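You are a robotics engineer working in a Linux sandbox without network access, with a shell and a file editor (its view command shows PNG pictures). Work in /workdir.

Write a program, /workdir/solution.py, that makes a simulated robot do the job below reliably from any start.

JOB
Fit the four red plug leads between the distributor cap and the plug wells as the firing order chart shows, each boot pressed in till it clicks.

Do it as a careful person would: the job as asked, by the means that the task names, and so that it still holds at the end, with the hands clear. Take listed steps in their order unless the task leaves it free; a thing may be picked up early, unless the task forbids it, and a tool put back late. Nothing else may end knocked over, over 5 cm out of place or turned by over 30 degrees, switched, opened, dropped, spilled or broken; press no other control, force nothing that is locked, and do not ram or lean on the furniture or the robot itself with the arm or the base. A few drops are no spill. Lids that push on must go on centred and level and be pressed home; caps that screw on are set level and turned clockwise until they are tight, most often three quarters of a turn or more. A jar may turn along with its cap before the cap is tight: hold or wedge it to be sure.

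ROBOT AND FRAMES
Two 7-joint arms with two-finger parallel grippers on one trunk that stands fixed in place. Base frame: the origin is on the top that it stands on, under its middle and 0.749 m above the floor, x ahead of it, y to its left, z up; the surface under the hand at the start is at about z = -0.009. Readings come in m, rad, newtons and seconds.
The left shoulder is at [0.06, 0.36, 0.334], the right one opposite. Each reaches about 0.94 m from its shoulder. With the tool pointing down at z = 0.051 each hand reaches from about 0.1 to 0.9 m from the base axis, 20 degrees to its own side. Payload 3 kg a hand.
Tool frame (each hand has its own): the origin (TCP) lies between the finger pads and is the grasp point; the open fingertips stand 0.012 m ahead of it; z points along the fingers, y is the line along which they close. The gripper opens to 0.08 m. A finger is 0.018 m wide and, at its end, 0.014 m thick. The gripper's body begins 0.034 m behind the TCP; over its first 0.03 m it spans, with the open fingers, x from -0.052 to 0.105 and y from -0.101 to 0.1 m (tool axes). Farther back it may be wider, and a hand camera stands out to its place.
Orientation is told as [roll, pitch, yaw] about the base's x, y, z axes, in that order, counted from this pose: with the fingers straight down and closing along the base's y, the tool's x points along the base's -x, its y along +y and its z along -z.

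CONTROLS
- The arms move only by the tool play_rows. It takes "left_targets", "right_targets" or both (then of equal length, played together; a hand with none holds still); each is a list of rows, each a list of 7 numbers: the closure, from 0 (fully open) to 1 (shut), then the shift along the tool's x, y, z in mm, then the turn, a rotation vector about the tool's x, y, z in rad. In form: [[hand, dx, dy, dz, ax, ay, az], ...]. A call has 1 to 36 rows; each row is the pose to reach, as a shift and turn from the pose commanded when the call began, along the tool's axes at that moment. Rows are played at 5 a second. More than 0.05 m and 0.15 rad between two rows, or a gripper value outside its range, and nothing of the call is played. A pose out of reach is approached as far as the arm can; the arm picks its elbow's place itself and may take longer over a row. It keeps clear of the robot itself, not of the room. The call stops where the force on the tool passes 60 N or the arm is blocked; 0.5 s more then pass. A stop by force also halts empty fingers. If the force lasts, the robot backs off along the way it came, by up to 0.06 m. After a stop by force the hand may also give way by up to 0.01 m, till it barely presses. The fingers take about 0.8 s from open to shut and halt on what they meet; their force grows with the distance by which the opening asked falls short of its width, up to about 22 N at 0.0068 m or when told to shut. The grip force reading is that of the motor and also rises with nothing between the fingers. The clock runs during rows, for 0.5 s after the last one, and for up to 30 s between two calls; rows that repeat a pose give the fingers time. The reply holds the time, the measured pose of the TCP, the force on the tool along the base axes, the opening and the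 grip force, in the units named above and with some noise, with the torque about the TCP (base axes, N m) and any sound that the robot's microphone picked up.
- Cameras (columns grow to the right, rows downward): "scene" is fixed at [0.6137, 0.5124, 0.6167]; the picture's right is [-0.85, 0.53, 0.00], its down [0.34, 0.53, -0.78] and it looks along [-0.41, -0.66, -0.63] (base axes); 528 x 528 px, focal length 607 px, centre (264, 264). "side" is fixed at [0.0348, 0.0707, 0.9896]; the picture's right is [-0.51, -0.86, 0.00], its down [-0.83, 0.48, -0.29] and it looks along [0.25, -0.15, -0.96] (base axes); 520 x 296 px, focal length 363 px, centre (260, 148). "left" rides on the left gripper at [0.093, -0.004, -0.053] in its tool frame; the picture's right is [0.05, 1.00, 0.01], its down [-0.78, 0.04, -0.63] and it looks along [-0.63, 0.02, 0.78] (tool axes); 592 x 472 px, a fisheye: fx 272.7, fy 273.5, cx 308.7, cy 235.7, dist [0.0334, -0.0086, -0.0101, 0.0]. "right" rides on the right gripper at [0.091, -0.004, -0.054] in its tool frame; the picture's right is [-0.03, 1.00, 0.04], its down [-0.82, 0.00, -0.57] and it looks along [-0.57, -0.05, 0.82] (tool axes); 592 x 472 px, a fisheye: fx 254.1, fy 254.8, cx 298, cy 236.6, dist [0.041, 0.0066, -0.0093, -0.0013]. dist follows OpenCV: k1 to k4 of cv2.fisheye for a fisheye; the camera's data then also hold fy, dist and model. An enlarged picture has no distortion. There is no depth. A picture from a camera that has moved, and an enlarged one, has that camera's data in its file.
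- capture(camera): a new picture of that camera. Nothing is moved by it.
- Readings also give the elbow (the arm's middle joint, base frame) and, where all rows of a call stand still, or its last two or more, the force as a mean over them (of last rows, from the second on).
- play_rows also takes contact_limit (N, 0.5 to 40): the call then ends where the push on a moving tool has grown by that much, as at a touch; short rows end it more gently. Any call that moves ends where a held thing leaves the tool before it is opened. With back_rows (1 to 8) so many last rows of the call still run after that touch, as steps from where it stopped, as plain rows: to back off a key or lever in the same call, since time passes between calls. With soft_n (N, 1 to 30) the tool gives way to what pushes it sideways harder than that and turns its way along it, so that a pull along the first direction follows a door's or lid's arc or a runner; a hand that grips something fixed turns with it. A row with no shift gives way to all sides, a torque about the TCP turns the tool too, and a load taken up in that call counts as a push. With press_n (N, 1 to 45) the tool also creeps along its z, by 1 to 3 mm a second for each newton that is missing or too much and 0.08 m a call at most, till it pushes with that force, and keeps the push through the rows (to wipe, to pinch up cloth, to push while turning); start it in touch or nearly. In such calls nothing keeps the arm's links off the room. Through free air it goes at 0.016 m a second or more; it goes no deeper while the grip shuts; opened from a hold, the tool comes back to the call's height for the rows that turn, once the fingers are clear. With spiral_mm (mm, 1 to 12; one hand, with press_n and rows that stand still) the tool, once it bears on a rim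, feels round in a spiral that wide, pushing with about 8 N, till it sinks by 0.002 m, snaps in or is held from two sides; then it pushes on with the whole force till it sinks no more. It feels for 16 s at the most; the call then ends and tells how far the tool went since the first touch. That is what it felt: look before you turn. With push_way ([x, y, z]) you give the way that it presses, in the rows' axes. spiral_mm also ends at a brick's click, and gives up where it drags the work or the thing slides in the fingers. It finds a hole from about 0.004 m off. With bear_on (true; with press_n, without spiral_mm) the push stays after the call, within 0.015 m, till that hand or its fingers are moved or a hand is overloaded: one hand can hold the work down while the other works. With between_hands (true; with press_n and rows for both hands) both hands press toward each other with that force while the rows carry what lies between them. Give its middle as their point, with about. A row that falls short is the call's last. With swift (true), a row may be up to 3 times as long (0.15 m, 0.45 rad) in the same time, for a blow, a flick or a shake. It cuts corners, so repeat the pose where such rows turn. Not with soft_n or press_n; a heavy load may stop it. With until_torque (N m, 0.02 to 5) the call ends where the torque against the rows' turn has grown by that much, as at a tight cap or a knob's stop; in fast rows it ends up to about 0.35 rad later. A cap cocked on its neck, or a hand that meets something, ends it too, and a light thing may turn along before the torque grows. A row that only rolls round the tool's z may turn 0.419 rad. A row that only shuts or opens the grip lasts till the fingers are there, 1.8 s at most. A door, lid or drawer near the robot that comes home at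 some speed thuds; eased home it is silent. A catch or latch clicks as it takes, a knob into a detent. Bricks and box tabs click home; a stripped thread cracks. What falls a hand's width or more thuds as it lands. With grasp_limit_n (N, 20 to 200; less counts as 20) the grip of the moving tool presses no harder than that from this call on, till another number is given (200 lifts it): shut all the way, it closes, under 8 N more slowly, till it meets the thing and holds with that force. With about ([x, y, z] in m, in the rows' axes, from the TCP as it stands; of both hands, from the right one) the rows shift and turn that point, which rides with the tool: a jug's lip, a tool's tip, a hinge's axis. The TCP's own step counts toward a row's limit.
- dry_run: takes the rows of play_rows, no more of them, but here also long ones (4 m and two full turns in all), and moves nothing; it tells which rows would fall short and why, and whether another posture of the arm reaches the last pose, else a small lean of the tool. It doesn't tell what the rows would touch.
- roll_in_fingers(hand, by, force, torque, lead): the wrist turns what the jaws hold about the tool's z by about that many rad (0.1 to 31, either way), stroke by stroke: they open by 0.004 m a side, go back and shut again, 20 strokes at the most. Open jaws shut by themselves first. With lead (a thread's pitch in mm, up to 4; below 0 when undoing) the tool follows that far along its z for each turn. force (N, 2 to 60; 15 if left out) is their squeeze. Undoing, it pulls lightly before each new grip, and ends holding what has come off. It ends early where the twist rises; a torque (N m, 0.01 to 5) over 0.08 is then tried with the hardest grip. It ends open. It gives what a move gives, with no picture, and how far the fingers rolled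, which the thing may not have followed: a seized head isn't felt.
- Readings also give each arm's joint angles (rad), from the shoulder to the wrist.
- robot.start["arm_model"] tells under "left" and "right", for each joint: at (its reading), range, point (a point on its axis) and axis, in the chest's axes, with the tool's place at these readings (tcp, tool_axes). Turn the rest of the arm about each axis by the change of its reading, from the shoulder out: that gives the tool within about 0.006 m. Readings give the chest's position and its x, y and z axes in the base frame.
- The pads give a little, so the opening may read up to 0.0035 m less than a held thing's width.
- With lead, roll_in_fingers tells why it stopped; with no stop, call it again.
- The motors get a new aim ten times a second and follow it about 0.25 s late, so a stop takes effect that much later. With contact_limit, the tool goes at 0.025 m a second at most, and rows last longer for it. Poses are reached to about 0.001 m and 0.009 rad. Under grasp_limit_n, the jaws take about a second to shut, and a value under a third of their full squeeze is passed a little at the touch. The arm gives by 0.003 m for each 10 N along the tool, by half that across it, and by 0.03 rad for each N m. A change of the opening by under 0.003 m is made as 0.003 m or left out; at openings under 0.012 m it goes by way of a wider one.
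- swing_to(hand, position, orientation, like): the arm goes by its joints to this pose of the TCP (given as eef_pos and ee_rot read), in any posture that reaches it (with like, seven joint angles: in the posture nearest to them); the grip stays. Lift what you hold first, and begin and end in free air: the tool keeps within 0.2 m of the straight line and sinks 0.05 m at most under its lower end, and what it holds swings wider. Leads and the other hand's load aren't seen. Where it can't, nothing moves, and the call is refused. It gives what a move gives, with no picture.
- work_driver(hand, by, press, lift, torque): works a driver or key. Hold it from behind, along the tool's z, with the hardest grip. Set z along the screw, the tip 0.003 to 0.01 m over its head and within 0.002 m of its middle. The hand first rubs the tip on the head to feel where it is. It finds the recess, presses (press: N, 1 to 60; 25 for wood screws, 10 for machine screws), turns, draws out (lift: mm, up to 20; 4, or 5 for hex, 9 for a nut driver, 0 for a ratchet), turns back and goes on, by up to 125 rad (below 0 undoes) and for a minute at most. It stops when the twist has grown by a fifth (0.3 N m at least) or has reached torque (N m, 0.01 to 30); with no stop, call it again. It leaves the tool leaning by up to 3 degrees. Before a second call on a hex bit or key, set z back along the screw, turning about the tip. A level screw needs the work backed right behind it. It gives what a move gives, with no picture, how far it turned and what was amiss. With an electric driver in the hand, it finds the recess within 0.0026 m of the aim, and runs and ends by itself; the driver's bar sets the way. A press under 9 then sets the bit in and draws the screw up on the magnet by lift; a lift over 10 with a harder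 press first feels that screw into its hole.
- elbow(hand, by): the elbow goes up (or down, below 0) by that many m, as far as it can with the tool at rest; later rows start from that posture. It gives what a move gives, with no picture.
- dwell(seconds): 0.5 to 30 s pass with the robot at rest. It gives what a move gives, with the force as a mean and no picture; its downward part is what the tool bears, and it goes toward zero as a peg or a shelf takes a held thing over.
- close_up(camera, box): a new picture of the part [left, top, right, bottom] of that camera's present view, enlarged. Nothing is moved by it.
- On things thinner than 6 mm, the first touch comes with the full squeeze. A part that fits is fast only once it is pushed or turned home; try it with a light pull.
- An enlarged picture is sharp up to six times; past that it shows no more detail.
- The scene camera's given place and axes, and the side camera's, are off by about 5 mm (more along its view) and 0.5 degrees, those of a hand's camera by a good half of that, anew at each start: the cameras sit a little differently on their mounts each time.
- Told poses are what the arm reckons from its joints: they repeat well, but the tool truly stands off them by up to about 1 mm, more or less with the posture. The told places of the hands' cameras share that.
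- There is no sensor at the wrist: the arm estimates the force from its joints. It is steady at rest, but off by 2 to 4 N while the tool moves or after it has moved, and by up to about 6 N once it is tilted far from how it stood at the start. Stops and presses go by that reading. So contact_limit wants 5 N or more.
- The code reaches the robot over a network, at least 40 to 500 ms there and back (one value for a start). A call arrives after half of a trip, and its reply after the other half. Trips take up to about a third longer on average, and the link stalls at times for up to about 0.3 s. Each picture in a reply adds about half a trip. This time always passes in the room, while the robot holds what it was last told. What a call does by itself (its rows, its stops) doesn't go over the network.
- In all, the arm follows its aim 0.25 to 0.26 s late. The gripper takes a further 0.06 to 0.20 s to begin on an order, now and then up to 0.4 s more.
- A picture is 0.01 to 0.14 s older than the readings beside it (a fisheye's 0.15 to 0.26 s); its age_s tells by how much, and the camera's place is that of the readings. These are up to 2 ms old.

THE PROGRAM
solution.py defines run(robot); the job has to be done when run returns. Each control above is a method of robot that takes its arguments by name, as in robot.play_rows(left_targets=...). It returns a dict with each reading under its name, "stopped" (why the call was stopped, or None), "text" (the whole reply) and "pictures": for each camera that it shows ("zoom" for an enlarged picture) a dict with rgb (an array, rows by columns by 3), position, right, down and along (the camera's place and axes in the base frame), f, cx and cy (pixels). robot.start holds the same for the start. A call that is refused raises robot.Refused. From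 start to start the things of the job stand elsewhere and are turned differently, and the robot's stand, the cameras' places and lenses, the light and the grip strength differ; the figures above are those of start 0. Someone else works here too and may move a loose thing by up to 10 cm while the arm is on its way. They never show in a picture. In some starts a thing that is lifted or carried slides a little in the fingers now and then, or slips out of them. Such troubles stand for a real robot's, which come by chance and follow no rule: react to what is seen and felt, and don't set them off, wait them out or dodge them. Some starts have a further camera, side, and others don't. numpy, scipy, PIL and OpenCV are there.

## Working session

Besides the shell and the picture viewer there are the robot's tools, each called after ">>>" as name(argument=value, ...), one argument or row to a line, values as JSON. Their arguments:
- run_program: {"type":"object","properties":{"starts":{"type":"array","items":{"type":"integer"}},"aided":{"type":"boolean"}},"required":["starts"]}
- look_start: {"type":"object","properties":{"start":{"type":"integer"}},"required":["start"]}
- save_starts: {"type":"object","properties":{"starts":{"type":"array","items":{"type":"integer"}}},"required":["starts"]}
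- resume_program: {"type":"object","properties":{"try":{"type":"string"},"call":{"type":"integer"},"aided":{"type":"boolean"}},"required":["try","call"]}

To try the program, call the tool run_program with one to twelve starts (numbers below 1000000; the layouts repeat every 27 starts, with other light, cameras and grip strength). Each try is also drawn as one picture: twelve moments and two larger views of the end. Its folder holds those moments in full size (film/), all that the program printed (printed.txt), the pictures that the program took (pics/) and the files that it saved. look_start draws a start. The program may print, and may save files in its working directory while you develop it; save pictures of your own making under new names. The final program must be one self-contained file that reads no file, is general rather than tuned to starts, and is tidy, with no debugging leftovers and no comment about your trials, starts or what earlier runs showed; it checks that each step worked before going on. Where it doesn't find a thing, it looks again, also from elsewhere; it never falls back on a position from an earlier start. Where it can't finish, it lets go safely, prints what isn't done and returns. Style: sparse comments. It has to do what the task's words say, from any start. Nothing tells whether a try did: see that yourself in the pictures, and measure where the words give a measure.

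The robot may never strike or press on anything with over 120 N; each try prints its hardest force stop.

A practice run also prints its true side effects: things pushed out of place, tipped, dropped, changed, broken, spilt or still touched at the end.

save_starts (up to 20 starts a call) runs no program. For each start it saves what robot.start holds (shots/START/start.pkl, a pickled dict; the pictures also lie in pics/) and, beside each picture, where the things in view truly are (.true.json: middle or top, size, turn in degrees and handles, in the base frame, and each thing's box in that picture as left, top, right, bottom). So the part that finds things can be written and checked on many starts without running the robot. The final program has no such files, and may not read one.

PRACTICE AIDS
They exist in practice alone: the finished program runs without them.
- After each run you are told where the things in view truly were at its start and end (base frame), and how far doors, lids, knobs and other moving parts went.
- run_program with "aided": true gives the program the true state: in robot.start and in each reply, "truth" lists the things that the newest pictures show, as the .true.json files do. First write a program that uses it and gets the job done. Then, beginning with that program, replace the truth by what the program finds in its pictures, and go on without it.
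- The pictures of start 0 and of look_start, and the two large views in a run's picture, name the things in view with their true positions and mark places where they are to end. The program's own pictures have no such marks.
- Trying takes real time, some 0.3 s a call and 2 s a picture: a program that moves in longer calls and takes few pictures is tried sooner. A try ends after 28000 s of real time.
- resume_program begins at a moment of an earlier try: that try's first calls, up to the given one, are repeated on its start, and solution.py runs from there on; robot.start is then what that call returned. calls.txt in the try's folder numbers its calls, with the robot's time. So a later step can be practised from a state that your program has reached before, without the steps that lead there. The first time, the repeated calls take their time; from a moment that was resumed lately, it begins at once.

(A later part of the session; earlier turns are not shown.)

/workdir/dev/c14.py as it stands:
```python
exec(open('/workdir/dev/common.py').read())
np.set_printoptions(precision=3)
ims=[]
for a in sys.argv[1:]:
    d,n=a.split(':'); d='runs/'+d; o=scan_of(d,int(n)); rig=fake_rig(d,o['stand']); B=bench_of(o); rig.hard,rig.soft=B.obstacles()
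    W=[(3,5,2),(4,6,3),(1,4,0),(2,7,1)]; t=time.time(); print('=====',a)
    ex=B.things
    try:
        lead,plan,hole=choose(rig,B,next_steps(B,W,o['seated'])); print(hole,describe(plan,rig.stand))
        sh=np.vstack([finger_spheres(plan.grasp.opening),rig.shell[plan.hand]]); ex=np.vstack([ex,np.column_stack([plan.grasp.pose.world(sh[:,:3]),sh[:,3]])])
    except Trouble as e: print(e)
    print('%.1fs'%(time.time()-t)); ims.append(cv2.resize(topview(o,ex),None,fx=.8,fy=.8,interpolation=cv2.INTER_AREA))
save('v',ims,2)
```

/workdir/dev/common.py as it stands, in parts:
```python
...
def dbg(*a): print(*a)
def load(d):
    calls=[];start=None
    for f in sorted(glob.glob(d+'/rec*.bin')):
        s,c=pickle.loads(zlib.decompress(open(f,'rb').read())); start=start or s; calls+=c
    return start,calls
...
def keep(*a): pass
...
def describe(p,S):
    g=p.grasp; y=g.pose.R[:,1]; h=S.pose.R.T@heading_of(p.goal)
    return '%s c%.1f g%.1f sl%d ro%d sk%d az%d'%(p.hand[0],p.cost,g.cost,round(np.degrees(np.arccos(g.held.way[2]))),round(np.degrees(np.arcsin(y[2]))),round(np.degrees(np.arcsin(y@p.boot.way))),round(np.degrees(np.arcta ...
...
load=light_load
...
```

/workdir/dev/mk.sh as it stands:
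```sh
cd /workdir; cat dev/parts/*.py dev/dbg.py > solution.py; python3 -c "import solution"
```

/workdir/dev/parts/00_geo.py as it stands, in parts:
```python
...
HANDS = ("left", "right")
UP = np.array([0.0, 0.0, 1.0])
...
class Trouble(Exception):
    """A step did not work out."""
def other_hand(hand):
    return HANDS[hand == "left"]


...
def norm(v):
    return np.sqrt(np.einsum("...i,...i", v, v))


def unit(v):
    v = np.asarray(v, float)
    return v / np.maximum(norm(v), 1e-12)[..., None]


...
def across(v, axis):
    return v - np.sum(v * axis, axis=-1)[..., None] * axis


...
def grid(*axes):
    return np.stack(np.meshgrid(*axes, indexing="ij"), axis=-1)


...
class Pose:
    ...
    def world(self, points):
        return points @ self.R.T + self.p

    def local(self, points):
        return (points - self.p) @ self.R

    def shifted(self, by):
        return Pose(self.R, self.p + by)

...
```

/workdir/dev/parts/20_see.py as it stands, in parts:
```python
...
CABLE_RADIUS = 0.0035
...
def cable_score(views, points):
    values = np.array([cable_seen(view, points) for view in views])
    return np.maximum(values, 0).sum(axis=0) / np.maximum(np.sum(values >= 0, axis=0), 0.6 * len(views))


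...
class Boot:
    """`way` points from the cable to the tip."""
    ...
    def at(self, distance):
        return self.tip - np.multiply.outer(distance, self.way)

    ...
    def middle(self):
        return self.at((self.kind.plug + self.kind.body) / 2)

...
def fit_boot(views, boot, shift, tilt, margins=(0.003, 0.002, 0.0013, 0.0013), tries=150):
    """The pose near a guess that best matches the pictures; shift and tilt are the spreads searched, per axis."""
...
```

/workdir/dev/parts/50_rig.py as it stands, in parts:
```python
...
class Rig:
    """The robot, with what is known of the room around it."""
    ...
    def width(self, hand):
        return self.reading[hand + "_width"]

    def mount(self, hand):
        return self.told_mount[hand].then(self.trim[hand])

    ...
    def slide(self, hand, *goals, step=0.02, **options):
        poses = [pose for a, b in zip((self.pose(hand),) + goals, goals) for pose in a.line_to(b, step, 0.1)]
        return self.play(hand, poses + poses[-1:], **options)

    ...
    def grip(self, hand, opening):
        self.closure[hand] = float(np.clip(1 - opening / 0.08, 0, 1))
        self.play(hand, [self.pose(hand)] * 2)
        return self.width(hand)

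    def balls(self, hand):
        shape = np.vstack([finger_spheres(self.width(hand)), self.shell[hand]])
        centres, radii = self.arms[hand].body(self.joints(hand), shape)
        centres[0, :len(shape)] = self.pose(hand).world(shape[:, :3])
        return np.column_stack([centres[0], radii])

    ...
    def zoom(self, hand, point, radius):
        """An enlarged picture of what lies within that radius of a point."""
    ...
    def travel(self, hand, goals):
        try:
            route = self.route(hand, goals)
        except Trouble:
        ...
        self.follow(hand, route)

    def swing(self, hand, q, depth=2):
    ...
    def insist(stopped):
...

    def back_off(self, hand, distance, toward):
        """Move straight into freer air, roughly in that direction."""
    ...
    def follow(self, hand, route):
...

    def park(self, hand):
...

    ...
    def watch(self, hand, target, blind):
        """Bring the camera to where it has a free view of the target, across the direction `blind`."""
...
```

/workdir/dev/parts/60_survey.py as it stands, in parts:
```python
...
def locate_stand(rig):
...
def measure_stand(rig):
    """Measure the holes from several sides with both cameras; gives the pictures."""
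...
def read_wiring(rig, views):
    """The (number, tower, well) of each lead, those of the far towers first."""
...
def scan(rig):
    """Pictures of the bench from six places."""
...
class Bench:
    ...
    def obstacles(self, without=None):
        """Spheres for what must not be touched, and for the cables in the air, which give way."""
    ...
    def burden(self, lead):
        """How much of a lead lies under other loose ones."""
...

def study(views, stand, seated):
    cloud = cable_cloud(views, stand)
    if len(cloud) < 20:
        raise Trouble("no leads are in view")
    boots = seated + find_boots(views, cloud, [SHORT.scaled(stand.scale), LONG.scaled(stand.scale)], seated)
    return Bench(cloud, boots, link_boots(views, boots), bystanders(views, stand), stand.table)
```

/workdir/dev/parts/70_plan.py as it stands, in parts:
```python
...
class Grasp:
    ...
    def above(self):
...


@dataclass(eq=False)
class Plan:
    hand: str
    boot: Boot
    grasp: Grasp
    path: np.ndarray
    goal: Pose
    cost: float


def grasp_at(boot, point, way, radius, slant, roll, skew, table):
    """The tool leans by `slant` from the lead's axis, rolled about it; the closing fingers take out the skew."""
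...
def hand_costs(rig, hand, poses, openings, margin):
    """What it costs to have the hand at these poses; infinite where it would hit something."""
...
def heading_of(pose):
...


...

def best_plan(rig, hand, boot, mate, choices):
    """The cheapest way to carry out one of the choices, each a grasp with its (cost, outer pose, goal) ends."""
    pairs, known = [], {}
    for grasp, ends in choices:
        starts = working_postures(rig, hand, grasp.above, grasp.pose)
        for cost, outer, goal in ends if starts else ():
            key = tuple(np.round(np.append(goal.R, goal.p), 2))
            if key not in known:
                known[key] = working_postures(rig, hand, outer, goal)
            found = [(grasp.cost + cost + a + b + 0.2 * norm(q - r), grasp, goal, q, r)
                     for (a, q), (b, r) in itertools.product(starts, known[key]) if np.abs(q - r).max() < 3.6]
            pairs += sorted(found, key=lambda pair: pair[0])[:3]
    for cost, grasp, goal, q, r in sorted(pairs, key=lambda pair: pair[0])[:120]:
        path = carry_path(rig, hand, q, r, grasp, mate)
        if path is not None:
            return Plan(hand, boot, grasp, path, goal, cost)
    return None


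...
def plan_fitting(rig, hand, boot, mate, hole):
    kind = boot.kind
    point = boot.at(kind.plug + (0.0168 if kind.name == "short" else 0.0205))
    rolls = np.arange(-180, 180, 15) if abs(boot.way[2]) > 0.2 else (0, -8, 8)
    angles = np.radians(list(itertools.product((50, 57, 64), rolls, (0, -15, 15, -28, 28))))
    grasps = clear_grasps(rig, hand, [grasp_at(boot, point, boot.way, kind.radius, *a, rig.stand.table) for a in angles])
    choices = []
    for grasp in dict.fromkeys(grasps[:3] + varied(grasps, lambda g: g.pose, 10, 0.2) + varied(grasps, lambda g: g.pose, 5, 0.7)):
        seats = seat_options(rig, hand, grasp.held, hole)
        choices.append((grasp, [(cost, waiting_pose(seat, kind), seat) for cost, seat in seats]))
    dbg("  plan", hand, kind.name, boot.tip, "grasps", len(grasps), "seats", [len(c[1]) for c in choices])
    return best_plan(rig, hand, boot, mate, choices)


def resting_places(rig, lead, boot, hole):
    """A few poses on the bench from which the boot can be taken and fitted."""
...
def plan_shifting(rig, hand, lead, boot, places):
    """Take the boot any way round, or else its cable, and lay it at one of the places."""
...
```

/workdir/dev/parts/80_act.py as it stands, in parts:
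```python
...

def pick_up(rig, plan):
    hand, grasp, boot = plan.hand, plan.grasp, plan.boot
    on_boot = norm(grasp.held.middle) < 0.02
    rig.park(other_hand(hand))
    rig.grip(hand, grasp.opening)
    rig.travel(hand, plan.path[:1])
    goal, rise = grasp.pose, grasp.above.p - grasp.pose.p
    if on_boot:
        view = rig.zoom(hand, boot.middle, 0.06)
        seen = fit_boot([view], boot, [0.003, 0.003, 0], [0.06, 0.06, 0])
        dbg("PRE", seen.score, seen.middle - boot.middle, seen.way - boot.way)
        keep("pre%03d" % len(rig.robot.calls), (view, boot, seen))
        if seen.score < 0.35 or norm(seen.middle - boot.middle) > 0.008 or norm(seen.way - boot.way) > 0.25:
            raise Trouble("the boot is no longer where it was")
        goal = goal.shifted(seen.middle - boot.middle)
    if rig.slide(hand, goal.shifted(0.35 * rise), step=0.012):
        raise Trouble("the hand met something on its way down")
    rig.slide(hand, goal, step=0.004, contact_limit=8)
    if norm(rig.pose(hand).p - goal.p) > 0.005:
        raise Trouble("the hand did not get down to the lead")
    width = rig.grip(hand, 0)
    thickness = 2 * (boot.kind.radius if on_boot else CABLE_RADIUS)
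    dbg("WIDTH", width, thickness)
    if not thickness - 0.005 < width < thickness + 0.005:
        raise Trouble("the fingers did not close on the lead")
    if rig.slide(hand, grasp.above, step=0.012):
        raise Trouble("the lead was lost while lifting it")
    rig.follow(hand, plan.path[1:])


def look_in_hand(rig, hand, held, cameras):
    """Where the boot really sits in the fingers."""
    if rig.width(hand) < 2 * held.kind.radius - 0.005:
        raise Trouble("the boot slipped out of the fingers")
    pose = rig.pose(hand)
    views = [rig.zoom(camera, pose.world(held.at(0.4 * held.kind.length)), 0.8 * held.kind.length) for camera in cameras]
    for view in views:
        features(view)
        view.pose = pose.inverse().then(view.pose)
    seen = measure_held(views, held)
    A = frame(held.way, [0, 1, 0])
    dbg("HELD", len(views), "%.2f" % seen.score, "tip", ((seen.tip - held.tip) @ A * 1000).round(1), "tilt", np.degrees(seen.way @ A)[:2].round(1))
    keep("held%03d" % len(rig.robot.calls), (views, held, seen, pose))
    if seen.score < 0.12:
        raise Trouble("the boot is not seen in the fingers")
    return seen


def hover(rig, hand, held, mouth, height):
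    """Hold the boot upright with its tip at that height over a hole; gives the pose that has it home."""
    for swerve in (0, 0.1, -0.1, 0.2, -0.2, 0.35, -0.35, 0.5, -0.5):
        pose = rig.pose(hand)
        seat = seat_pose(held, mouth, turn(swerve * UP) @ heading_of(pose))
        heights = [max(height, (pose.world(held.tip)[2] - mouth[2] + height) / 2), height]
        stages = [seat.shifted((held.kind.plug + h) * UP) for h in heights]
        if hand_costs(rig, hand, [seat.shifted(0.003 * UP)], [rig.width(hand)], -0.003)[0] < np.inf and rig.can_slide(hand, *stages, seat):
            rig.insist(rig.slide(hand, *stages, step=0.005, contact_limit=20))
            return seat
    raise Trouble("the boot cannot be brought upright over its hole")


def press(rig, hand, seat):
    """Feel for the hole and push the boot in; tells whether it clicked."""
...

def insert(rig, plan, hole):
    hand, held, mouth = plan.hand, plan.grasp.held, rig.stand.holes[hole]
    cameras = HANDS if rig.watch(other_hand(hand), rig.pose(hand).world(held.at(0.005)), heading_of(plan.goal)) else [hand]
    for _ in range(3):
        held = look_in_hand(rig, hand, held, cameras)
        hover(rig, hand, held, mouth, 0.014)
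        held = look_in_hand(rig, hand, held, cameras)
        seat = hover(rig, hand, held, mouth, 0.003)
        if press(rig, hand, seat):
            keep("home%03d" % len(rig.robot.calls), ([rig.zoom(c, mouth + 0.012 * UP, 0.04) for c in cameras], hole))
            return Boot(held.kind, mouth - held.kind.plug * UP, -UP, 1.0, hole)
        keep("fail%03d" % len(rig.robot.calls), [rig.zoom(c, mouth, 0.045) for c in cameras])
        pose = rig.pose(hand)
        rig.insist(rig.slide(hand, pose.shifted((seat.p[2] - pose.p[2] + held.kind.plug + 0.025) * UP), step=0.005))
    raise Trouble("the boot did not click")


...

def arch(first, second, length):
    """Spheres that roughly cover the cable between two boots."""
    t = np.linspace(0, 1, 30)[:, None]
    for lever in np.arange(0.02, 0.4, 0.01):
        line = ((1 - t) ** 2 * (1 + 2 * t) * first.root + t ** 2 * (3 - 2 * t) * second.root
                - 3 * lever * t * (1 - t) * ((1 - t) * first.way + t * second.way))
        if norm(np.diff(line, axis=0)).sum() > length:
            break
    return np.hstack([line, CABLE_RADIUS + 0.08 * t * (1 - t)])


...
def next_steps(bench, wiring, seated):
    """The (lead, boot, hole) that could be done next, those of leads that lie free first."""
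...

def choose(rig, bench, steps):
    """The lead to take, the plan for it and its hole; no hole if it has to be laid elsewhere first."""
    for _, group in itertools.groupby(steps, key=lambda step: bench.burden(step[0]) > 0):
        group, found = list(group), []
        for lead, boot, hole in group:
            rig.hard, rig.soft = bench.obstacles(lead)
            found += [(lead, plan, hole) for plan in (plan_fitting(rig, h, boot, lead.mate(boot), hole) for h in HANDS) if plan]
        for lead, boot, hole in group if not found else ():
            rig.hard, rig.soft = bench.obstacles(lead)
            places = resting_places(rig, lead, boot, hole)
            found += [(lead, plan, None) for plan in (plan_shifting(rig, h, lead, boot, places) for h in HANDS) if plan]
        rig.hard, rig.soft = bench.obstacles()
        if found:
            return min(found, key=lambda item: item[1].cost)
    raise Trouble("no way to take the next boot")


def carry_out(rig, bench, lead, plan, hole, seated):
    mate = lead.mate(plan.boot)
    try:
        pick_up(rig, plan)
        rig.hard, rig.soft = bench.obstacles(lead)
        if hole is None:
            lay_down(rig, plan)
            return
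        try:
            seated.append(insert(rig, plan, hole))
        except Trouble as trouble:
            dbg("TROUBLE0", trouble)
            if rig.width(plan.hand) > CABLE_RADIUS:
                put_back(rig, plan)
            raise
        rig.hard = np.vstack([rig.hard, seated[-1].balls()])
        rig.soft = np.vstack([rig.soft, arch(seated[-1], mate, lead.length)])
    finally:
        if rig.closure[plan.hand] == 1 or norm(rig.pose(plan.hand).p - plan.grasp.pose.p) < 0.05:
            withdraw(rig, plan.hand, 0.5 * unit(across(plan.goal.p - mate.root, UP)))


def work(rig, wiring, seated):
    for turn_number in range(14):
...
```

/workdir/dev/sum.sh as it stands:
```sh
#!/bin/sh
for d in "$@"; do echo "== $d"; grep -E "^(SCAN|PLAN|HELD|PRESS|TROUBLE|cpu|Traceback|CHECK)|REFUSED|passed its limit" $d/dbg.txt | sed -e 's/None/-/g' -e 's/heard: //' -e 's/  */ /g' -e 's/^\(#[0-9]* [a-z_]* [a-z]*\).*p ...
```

```bash
cd /workdir; python3 - <<'EOF'
import re
p='dev/parts/80_act.py'
s=open(p).read()
a=s.index('def pick_up'); b=s.index('def look_in_hand')
s=s[:a]+s[b:]
a=s.index('def hover')
s=s[:a]+'''def drift(rig, hand, boot):
    """How far a boot is off its expected place, as far as one camera can tell."""
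    view = rig.zoom(hand, boot.middle, 0.06)
    seen = fit_boot([view], boot, 0.003, 0.025)
    sight = unit(boot.middle - view.pose.p)
    shift = across(seen.middle - boot.middle, sight)
    dbg("PRE", "%.2f" % seen.score, (shift * 1000).round(1), seen.way - boot.way)
    keep("pre%03d" % len(rig.robot.calls), (view, boot, seen))
    if seen.score < 0.3 or norm(shift) > 0.008:
        raise Trouble("the boot is no longer where it was")
    lying = boot.middle[2] < rig.stand.table + 2 * boot.kind.radius
    return shift - lying * sight * shift[2] / min(sight[2], -0.5)


def close_on(rig, plan):
    thickness = 2 * (plan.boot.kind.radius if plan.grasp.on_boot else CABLE_RADIUS)
    excess = rig.grip(plan.hand, 0) - thickness
    dbg("WIDTH", excess, thickness)
    if not -0.005 < excess < (0.014 if plan.hole is None and plan.grasp.on_boot else 0.005):
        raise Trouble("the fingers did not close on the lead")


def settle_grip(rig, plan):
    """Closing may squeeze a boot along its axis; take it anew till it sits as planned."""
    hand, held = plan.hand, plan.grasp.held
    for _ in range(2):
        slip = (look_in_hand(rig, hand, held, [hand]).middle - held.middle) @ held.way
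        if -0.002 < slip < 0.004:
            return
        dbg("REGRIP", round(slip * 1000, 1))
        pose = rig.pose(hand)
        rig.grip(hand, rig.width(hand) + 0.007)
        rig.slide(hand, pose.shifted(slip * pose.R @ held.way), step=0.003, contact_limit=8)
        close_on(rig, plan)


def pick_up(rig, plan):
    hand, grasp = plan.hand, plan.grasp
    rig.park(other_hand(hand))
    rig.grip(hand, grasp.opening)
    rig.travel(hand, plan.path[:1])
    goal = grasp.pose.shifted(drift(rig, hand, plan.boot) if grasp.on_boot else 0)
    if rig.slide(hand, goal.shifted(0.35 * (grasp.above.p - grasp.pose.p)), step=0.012):
        raise Trouble("the hand met something on its way down")
    rig.slide(hand, goal, step=0.004, contact_limit=8)
    if norm(rig.pose(hand).p - goal.p) > 0.005:
        raise Trouble("the hand did not get down to the lead")
    close_on(rig, plan)
    if plan.hole is not None:
        settle_grip(rig, plan)
    if rig.slide(hand, grasp.above, step=0.012):
        raise Trouble("the lead was lost while lifting it")


def put_back(rig, plan, stage):
    """Carry the lead back from that stage of its path to where it was taken."""
    rig.follow(plan.hand, plan.path[:stage][::-1])
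    rig.slide(plan.hand, plan.grasp.pose.shifted(0.003 * UP), step=0.005, contact_limit=7)


def carry(rig, plan):
    for stage, q in enumerate(plan.path[1:], 1):
        rig.swing(plan.hand, q)
        if rig.width(plan.hand) < 0.002:
            raise Trouble("the lead slipped out of the fingers")
        if rig.pull(plan.hand) > 14:
            put_back(rig, plan, stage)
            raise Trouble("the cable pulled tight")


'''+s[a:]
a=s.index('def insert'); b=s.index('def arch')
s=s[:a]+'''def insert(rig, plan):
    hand, held, mouth = plan.hand, plan.grasp.held, rig.stand.holes[plan.hole]
    cameras = HANDS if rig.watch(other_hand(hand), rig.pose(hand).world(held.at(0.005)), heading_of(plan.goal)) else [hand]
    for _ in range(3):
        held = look_in_hand(rig, hand, held, cameras)
        if norm(rig.pose(hand).R @ held.way + UP) > 0.06:
            hover(rig, hand, held, mouth, 0.04)
            held = look_in_hand(rig, hand, held, cameras)
        seat = hover(rig, hand, held, mouth, 0.003)
        if press(rig, hand, seat):
            keep("home%03d" % len(rig.robot.calls), ([rig.zoom(c, mouth + 0.012 * UP, 0.04) for c in cameras], plan.hole))
            return Boot(held.kind, mouth - held.kind.plug * UP, -UP, 1.0, plan.hole)
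        keep("fail%03d" % len(rig.robot.calls), [rig.zoom(c, mouth, 0.045) for c in cameras])
        pose = rig.pose(hand)
        rig.insist(rig.slide(hand, pose.shifted((seat.p[2] - pose.p[2] + held.kind.plug + 0.04) * UP), step=0.005))
    raise Trouble("the boot did not click")


def fit(rig, plan):
    """Press the held boot home, or else take it back to the bench."""
    hand = plan.hand
    try:
        return insert(rig, plan)
    except Trouble as trouble:
        dbg("TROUBLE0", trouble)
        if rig.width(hand) > 0.002:
            rig.insist(rig.slide(hand, rig.arms[hand].pose(plan.path[-1]), step=0.008))
            rig.park(other_hand(hand))
            put_back(rig, plan, -1)
        raise


def withdraw(rig, hand, opening, away):
    """Let go and move the hand out into free air."""
    rig.grip(hand, max(opening, rig.width(hand) + 0.009))
    backward = -rig.pose(hand).R[:, 2]
    rig.back_off(hand, 0.035, backward)
    if hand_costs(rig, hand, [rig.pose(hand)], [0.06], 0)[0] < 0.5:
        rig.grip(hand, 0.06)
    rig.back_off(hand, 0.06, backward + 0.5 * UP + away)


'''+s[b:]
a=s.index('def choose')
s=s[:a]+'''def choose(rig, bench, steps):
    """The lead to take and the plan for it: fit its boot, or else lay it where it can be taken better."""
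    for _, group in itertools.groupby(steps, key=lambda step: bench.burden(step[0]) > 0):
        group, found = list(group), []
        for lead, boot, hole in group:
            rig.hard, rig.soft = bench.obstacles(lead)
            found += [(lead, plan) for plan in (plan_fitting(rig, h, boot, lead.mate(boot), hole) for h in HANDS) if plan]
        for lead, boot, hole in group if not found else ():
            rig.hard, rig.soft = bench.obstacles(lead)
            places = resting_places(rig, lead, boot, hole)
            found += [(lead, plan) for plan in (plan_shifting(rig, h, lead, boot, places) for h in HANDS) if plan]
        rig.hard, rig.soft = bench.obstacles()
        if found:
            return min(found, key=lambda item: item[1].cost)
    raise Trouble("no way to take the next boot")


def carry_out(rig, bench, lead, plan, seated):
    hand, mate, opening = plan.hand, lead.mate(plan.boot), plan.grasp.opening
    try:
        pick_up(rig, plan)
        rig.hard, rig.soft = bench.obstacles(lead)
        carry(rig, plan)
        if plan.hole is None:
            rig.slide(hand, plan.goal, step=0.005, contact_limit=7)
            opening += 0.008
        else:
            seated.append(fit(rig, plan))
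            rig.hard = np.vstack([rig.hard, seated[-1].balls()])
            rig.soft, opening = np.vstack([rig.soft, arch(seated[-1], mate, lead.length)]), 0
    except Trouble:
        rig.soft = bench.obstacles()[1]
        raise
    finally:
        if rig.closure[hand] == 1 or norm(rig.pose(hand).p - plan.grasp.pose.p) < 0.05:
            withdraw(rig, hand, opening, 0.5 * unit(across(rig.pose(hand).p - mate.root, UP)))


def work(rig, wiring, seated):
    for turn_number in range(18):
        try:
            views = scan(rig)
            dbg("CHECK", [round(float(seat_score(views, boot)), 2) for boot in seated])
            seated[:] = [boot for boot in seated if seat_score(views, boot) > 0.35]
            bench = study(views, rig.stand, seated)
            rig.hard, rig.soft = bench.obstacles()
            keep("scan%02d" % turn_number, dict(views=views, stand=rig.stand, seated=seated, boots=bench.boots, cloud=bench.cloud, leads=bench.leads, call=len(rig.robot.calls)))
            dbg("SCAN", turn_number, " ".join("%s%.2f" % (b.kind.name[0], b.score) for b in bench.boots if not b.seated), [(l.short.hole, l.long.hole, round(float(l.length), 3), int(bench.burden(l))) for l in bench.leads])
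            if len(seated) == 8:
                return
            lead, plan = choose(rig, bench, next_steps(bench, wiring, seated))
            dbg("PLAN", turn_number, "h%s" % plan.hole, plan.boot.kind.name, rig.stand.pose.local(plan.boot.middle).round(3), plan.boot.way.round(2), describe(plan, rig.stand), "#%d" % len(rig.robot.calls))
            carry_out(rig, bench, lead, plan, seated)
        except Trouble as trouble:
            dbg("TROUBLE", trouble)
            print("Looking again: %s." % trouble)


def run(robot):
    rig, wiring, seated = Rig(robot), [], []
    try:
        locate_stand(rig)
        wiring = read_wiring(rig, measure_stand(rig))
        work(rig, wiring, seated)
        for hand in HANDS:
            rig.park(hand)
    except Trouble as trouble:
        print("Stopped: %s." % trouble)
    filled = {boot.hole for boot in seated}
    missing = ["%s %d" % (name, number) for number, *holes in sorted(wiring)
               for name, hole in zip(("tower", "well"), holes) if hole not in filled]
    print("All four leads are fitted." if len(filled) == 8 else "Not done: no boot in %s." % (", ".join(missing) or "any hole"))
'''
open(p,'w').write(s)

p='dev/parts/70_plan.py'
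s=open(p).read()
s=s.replace('''class Plan:
    hand: str
    boot: Boot
    grasp: Grasp
    path: np.ndarray
    goal: Pose
    cost: float
''','''class Plan:
    """With no `hole`, the boot is only laid elsewhere."""
    hand: str
    boot: Boot
    grasp: Grasp
    path: np.ndarray
    goal: Pose
    hole: int
    cost: float
''')
s=s.replace("def best_plan(rig, hand, boot, mate, choices):","def best_plan(rig, hand, boot, mate, choices, hole=None):")
s=s.replace("Plan(hand, boot, grasp, path, goal, cost)","Plan(hand, boot, grasp, path, goal, hole, cost)")
s=s.replace("    return best_plan(rig, hand, boot, mate, choices)\n","    return best_plan(rig, hand, boot, mate, choices, hole)\n")
open(p,'w').write(s)

p='dev/parts/50_rig.py'
s=open(p).read()
s=s.replace('''    def mount(self, hand):''','''    def pull(self, hand):
        return norm(np.array(self.reading[hand + "_ft_force"]))

    def mount(self, hand):''')
open(p,'w').write(s)

p='dev/parts/60_survey.py'
s=open(p).read()
s=s.replace('''def study(views''','''def seat_score(views, boot):
    """How clearly a cable still rises from a boot that was pressed home."""
    around = np.linspace(-0.003, 0.003, 5)
    return cable_score(views, boot.root + grid(around, around, [0.008, 0.014])).max(axis=(0, 1)).mean()


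def study(views''')
open(p,'w').write(s)
s=open('dev/c14.py').read()
s=s.replace("lead,plan,hole=choose","lead,plan=choose").replace("print(hole,","print(plan.hole,")
open('dev/c14.py','w').write(s)
s=open('dev/sum.sh').read()
s=s.replace("SCAN|PLAN|","SCAN|PLAN|REGRIP|")
open('dev/sum.sh','w').write(s)
EOF
sh dev/mk.sh; ls runs; ls runs/011_start0 | head -30; df -h . | tail -1; python3 - <<'EOF'
import json,glob
f=sorted(glob.glob('/workdir/shots/0/pics/*.true.json'))
print(f)
print(json.dumps(json.load(open(f[-2])))[:2500])
EOF
```

```text
003_start0
004_start0
005_start0
006_start0
007_start0
007_start1
007_start10
007_start13
007_start15
007_start16
007_start2
007_start21
007_start22
007_start23
007_start26
007_start9
008_start0
008_start16
009_start0
009_start1
009_start10
009_start13
009_start15
009_start16
009_start2
009_start21
009_start22
009_start26
009_start3
009_start9
010_start0
010_start21
010_start9
011_start0
011_start21
011_start3
011_start9
calls.txt
dbg.txt
film
film.png
held063.bin
held066.bin
home069.bin
pics
pre052.bin
printed.txt
rec00.bin
rec01.bin
rec02.bin
rec03.bin
rec04.bin
rec05.bin
rec06.bin
rec07.bin
rec08.bin
scan00.bin
scan01.bin
scan02.bin
scan03.bin
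scan04.bin
scan05.bin
scan06.bin
scan07.bin
scan08.bin
scan09.bin
scan10.bin
/dev/vda        252G  4.4G   77G   6% /
['/workdir/shots/0/pics/000_left.true.json', '/workdir/shots/0/pics/000_right.true.json', '/workdir/shots/0/pics/000_scene.true.json', '/workdir/shots/0/pics/000_side.true.json']
{"time_s": 0.0, "things": [{"name": "plug lead", "centre": [0.203, -0.009, -0.004], "corners": [[0.182, -0.203, 0.001], [0.222, 0.185, -0.001], [0.222, 0.185, -0.001], [0.182, -0.203, 0.001]], "top_z": 0.002, "box": [257, 235, 389, 400]}, {"name": "short lead boot", "centre": [0.225, 0.207, -0.001], "size": [0.016, 0.016, 0.044], "yaw": -6.0, "tilt": 90, "foot_top_z": [-0.012, 0.009], "box": [385, 396, 411, 427]}, {"name": "long lead boot", "centre": [0.178, -0.238, 0.001], "size": [0.02, 0.02, 0.07], "yaw": -6.0, "tilt": 90, "foot_top_z": [-0.012, 0.014], "box": [239, 212, 262, 239]}, {"name": "plug lead", "centre": [0.219, -0.115, -0.004], "corners": [[0.187, -0.307, 0.001], [0.25, 0.078, -0.001], [0.25, 0.078, -0.001], [0.187, -0.307, 0.001]], "top_z": 0.002, "box": [225, 207, 323, 354]}, {"name": "short lead boot", "centre": [0.254, 0.1, -0.001], "size": [0.016, 0.016, 0.044], "yaw": -9.0, "tilt": 90, "foot_top_z": [-0.012, 0.009], "box": [319, 352, 339, 380]}, {"name": "long lead boot", "centre": [0.182, -0.342, 0.001], "size": [0.02, 0.02, 0.07], "yaw": -9.0, "tilt": 90, "foot_top_z": [-0.012, 0.014], "box": [211, 187, 230, 211]}, {"name": "plug lead", "centre": [0.276, -0.168, -0.002], "corners": [[0.279, -0.361, 0.001], [0.295, 0.024, -0.001], [0.295, 0.024, -0.001], [0.279, -0.361, 0.001]], "top_z": 0.002, "box": [168, 208, 275, 343]}, {"name": "short lead boot", "centre": [0.295, 0.047, -0.001], "size": [0.016, 0.016, 0.044], "yaw": 5.0, "tilt": 91, "foot_top_z": [-0.011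, 0.01], "box": [271, 341, 293, 365]}, {"name": "long lead boot", "centre": [0.285, -0.395, 0.001], "size": [0.02, 0.02, 0.07], "yaw": 11.0, "tilt": 90, "foot_top_z": [-0.012, 0.014], "box": [144, 191, 171, 213]}, {"name": "plug lead", "centre": [0.309, -0.009, -0.001], "corners": [[0.388, 0.167, -0.001], [0.388, 0.167, -0.001], [0.266, -0.198, 0.007], [0.266, -0.198, 0.007]], "top_z": 0.007, "box": [215, 250, 279, 446]}, {"name": "short lead boot", "centre": [0.4, 0.185, -0.001], "size": [0.016, 0.016, 0.044], "yaw": -33.0, "tilt": 90, "foot_top_z": [-0.012, 0.009], "box": [265, 445, 279, 483]}, {"name": "long lead boot", "centre": [0.26, -0.232, 0.01], "size": [0.02, 0.02, 0.07], "yaw": 0.0, "tilt": 95, "foot_top_z": [-0.007, 0.027], "box": [200, 222, 221, 253]}, {"name": "firing order chart", "centre": [0.591, -0.137, 0.121], "size": [0.411, 0.188, 0.26], "yaw": -103.0, "tilt": 0, "foot_top_z": [-0.009, 0.251], "box": [0, 181, 122, 496]}, {"name": "shimmed tappet", "centre": [0
```

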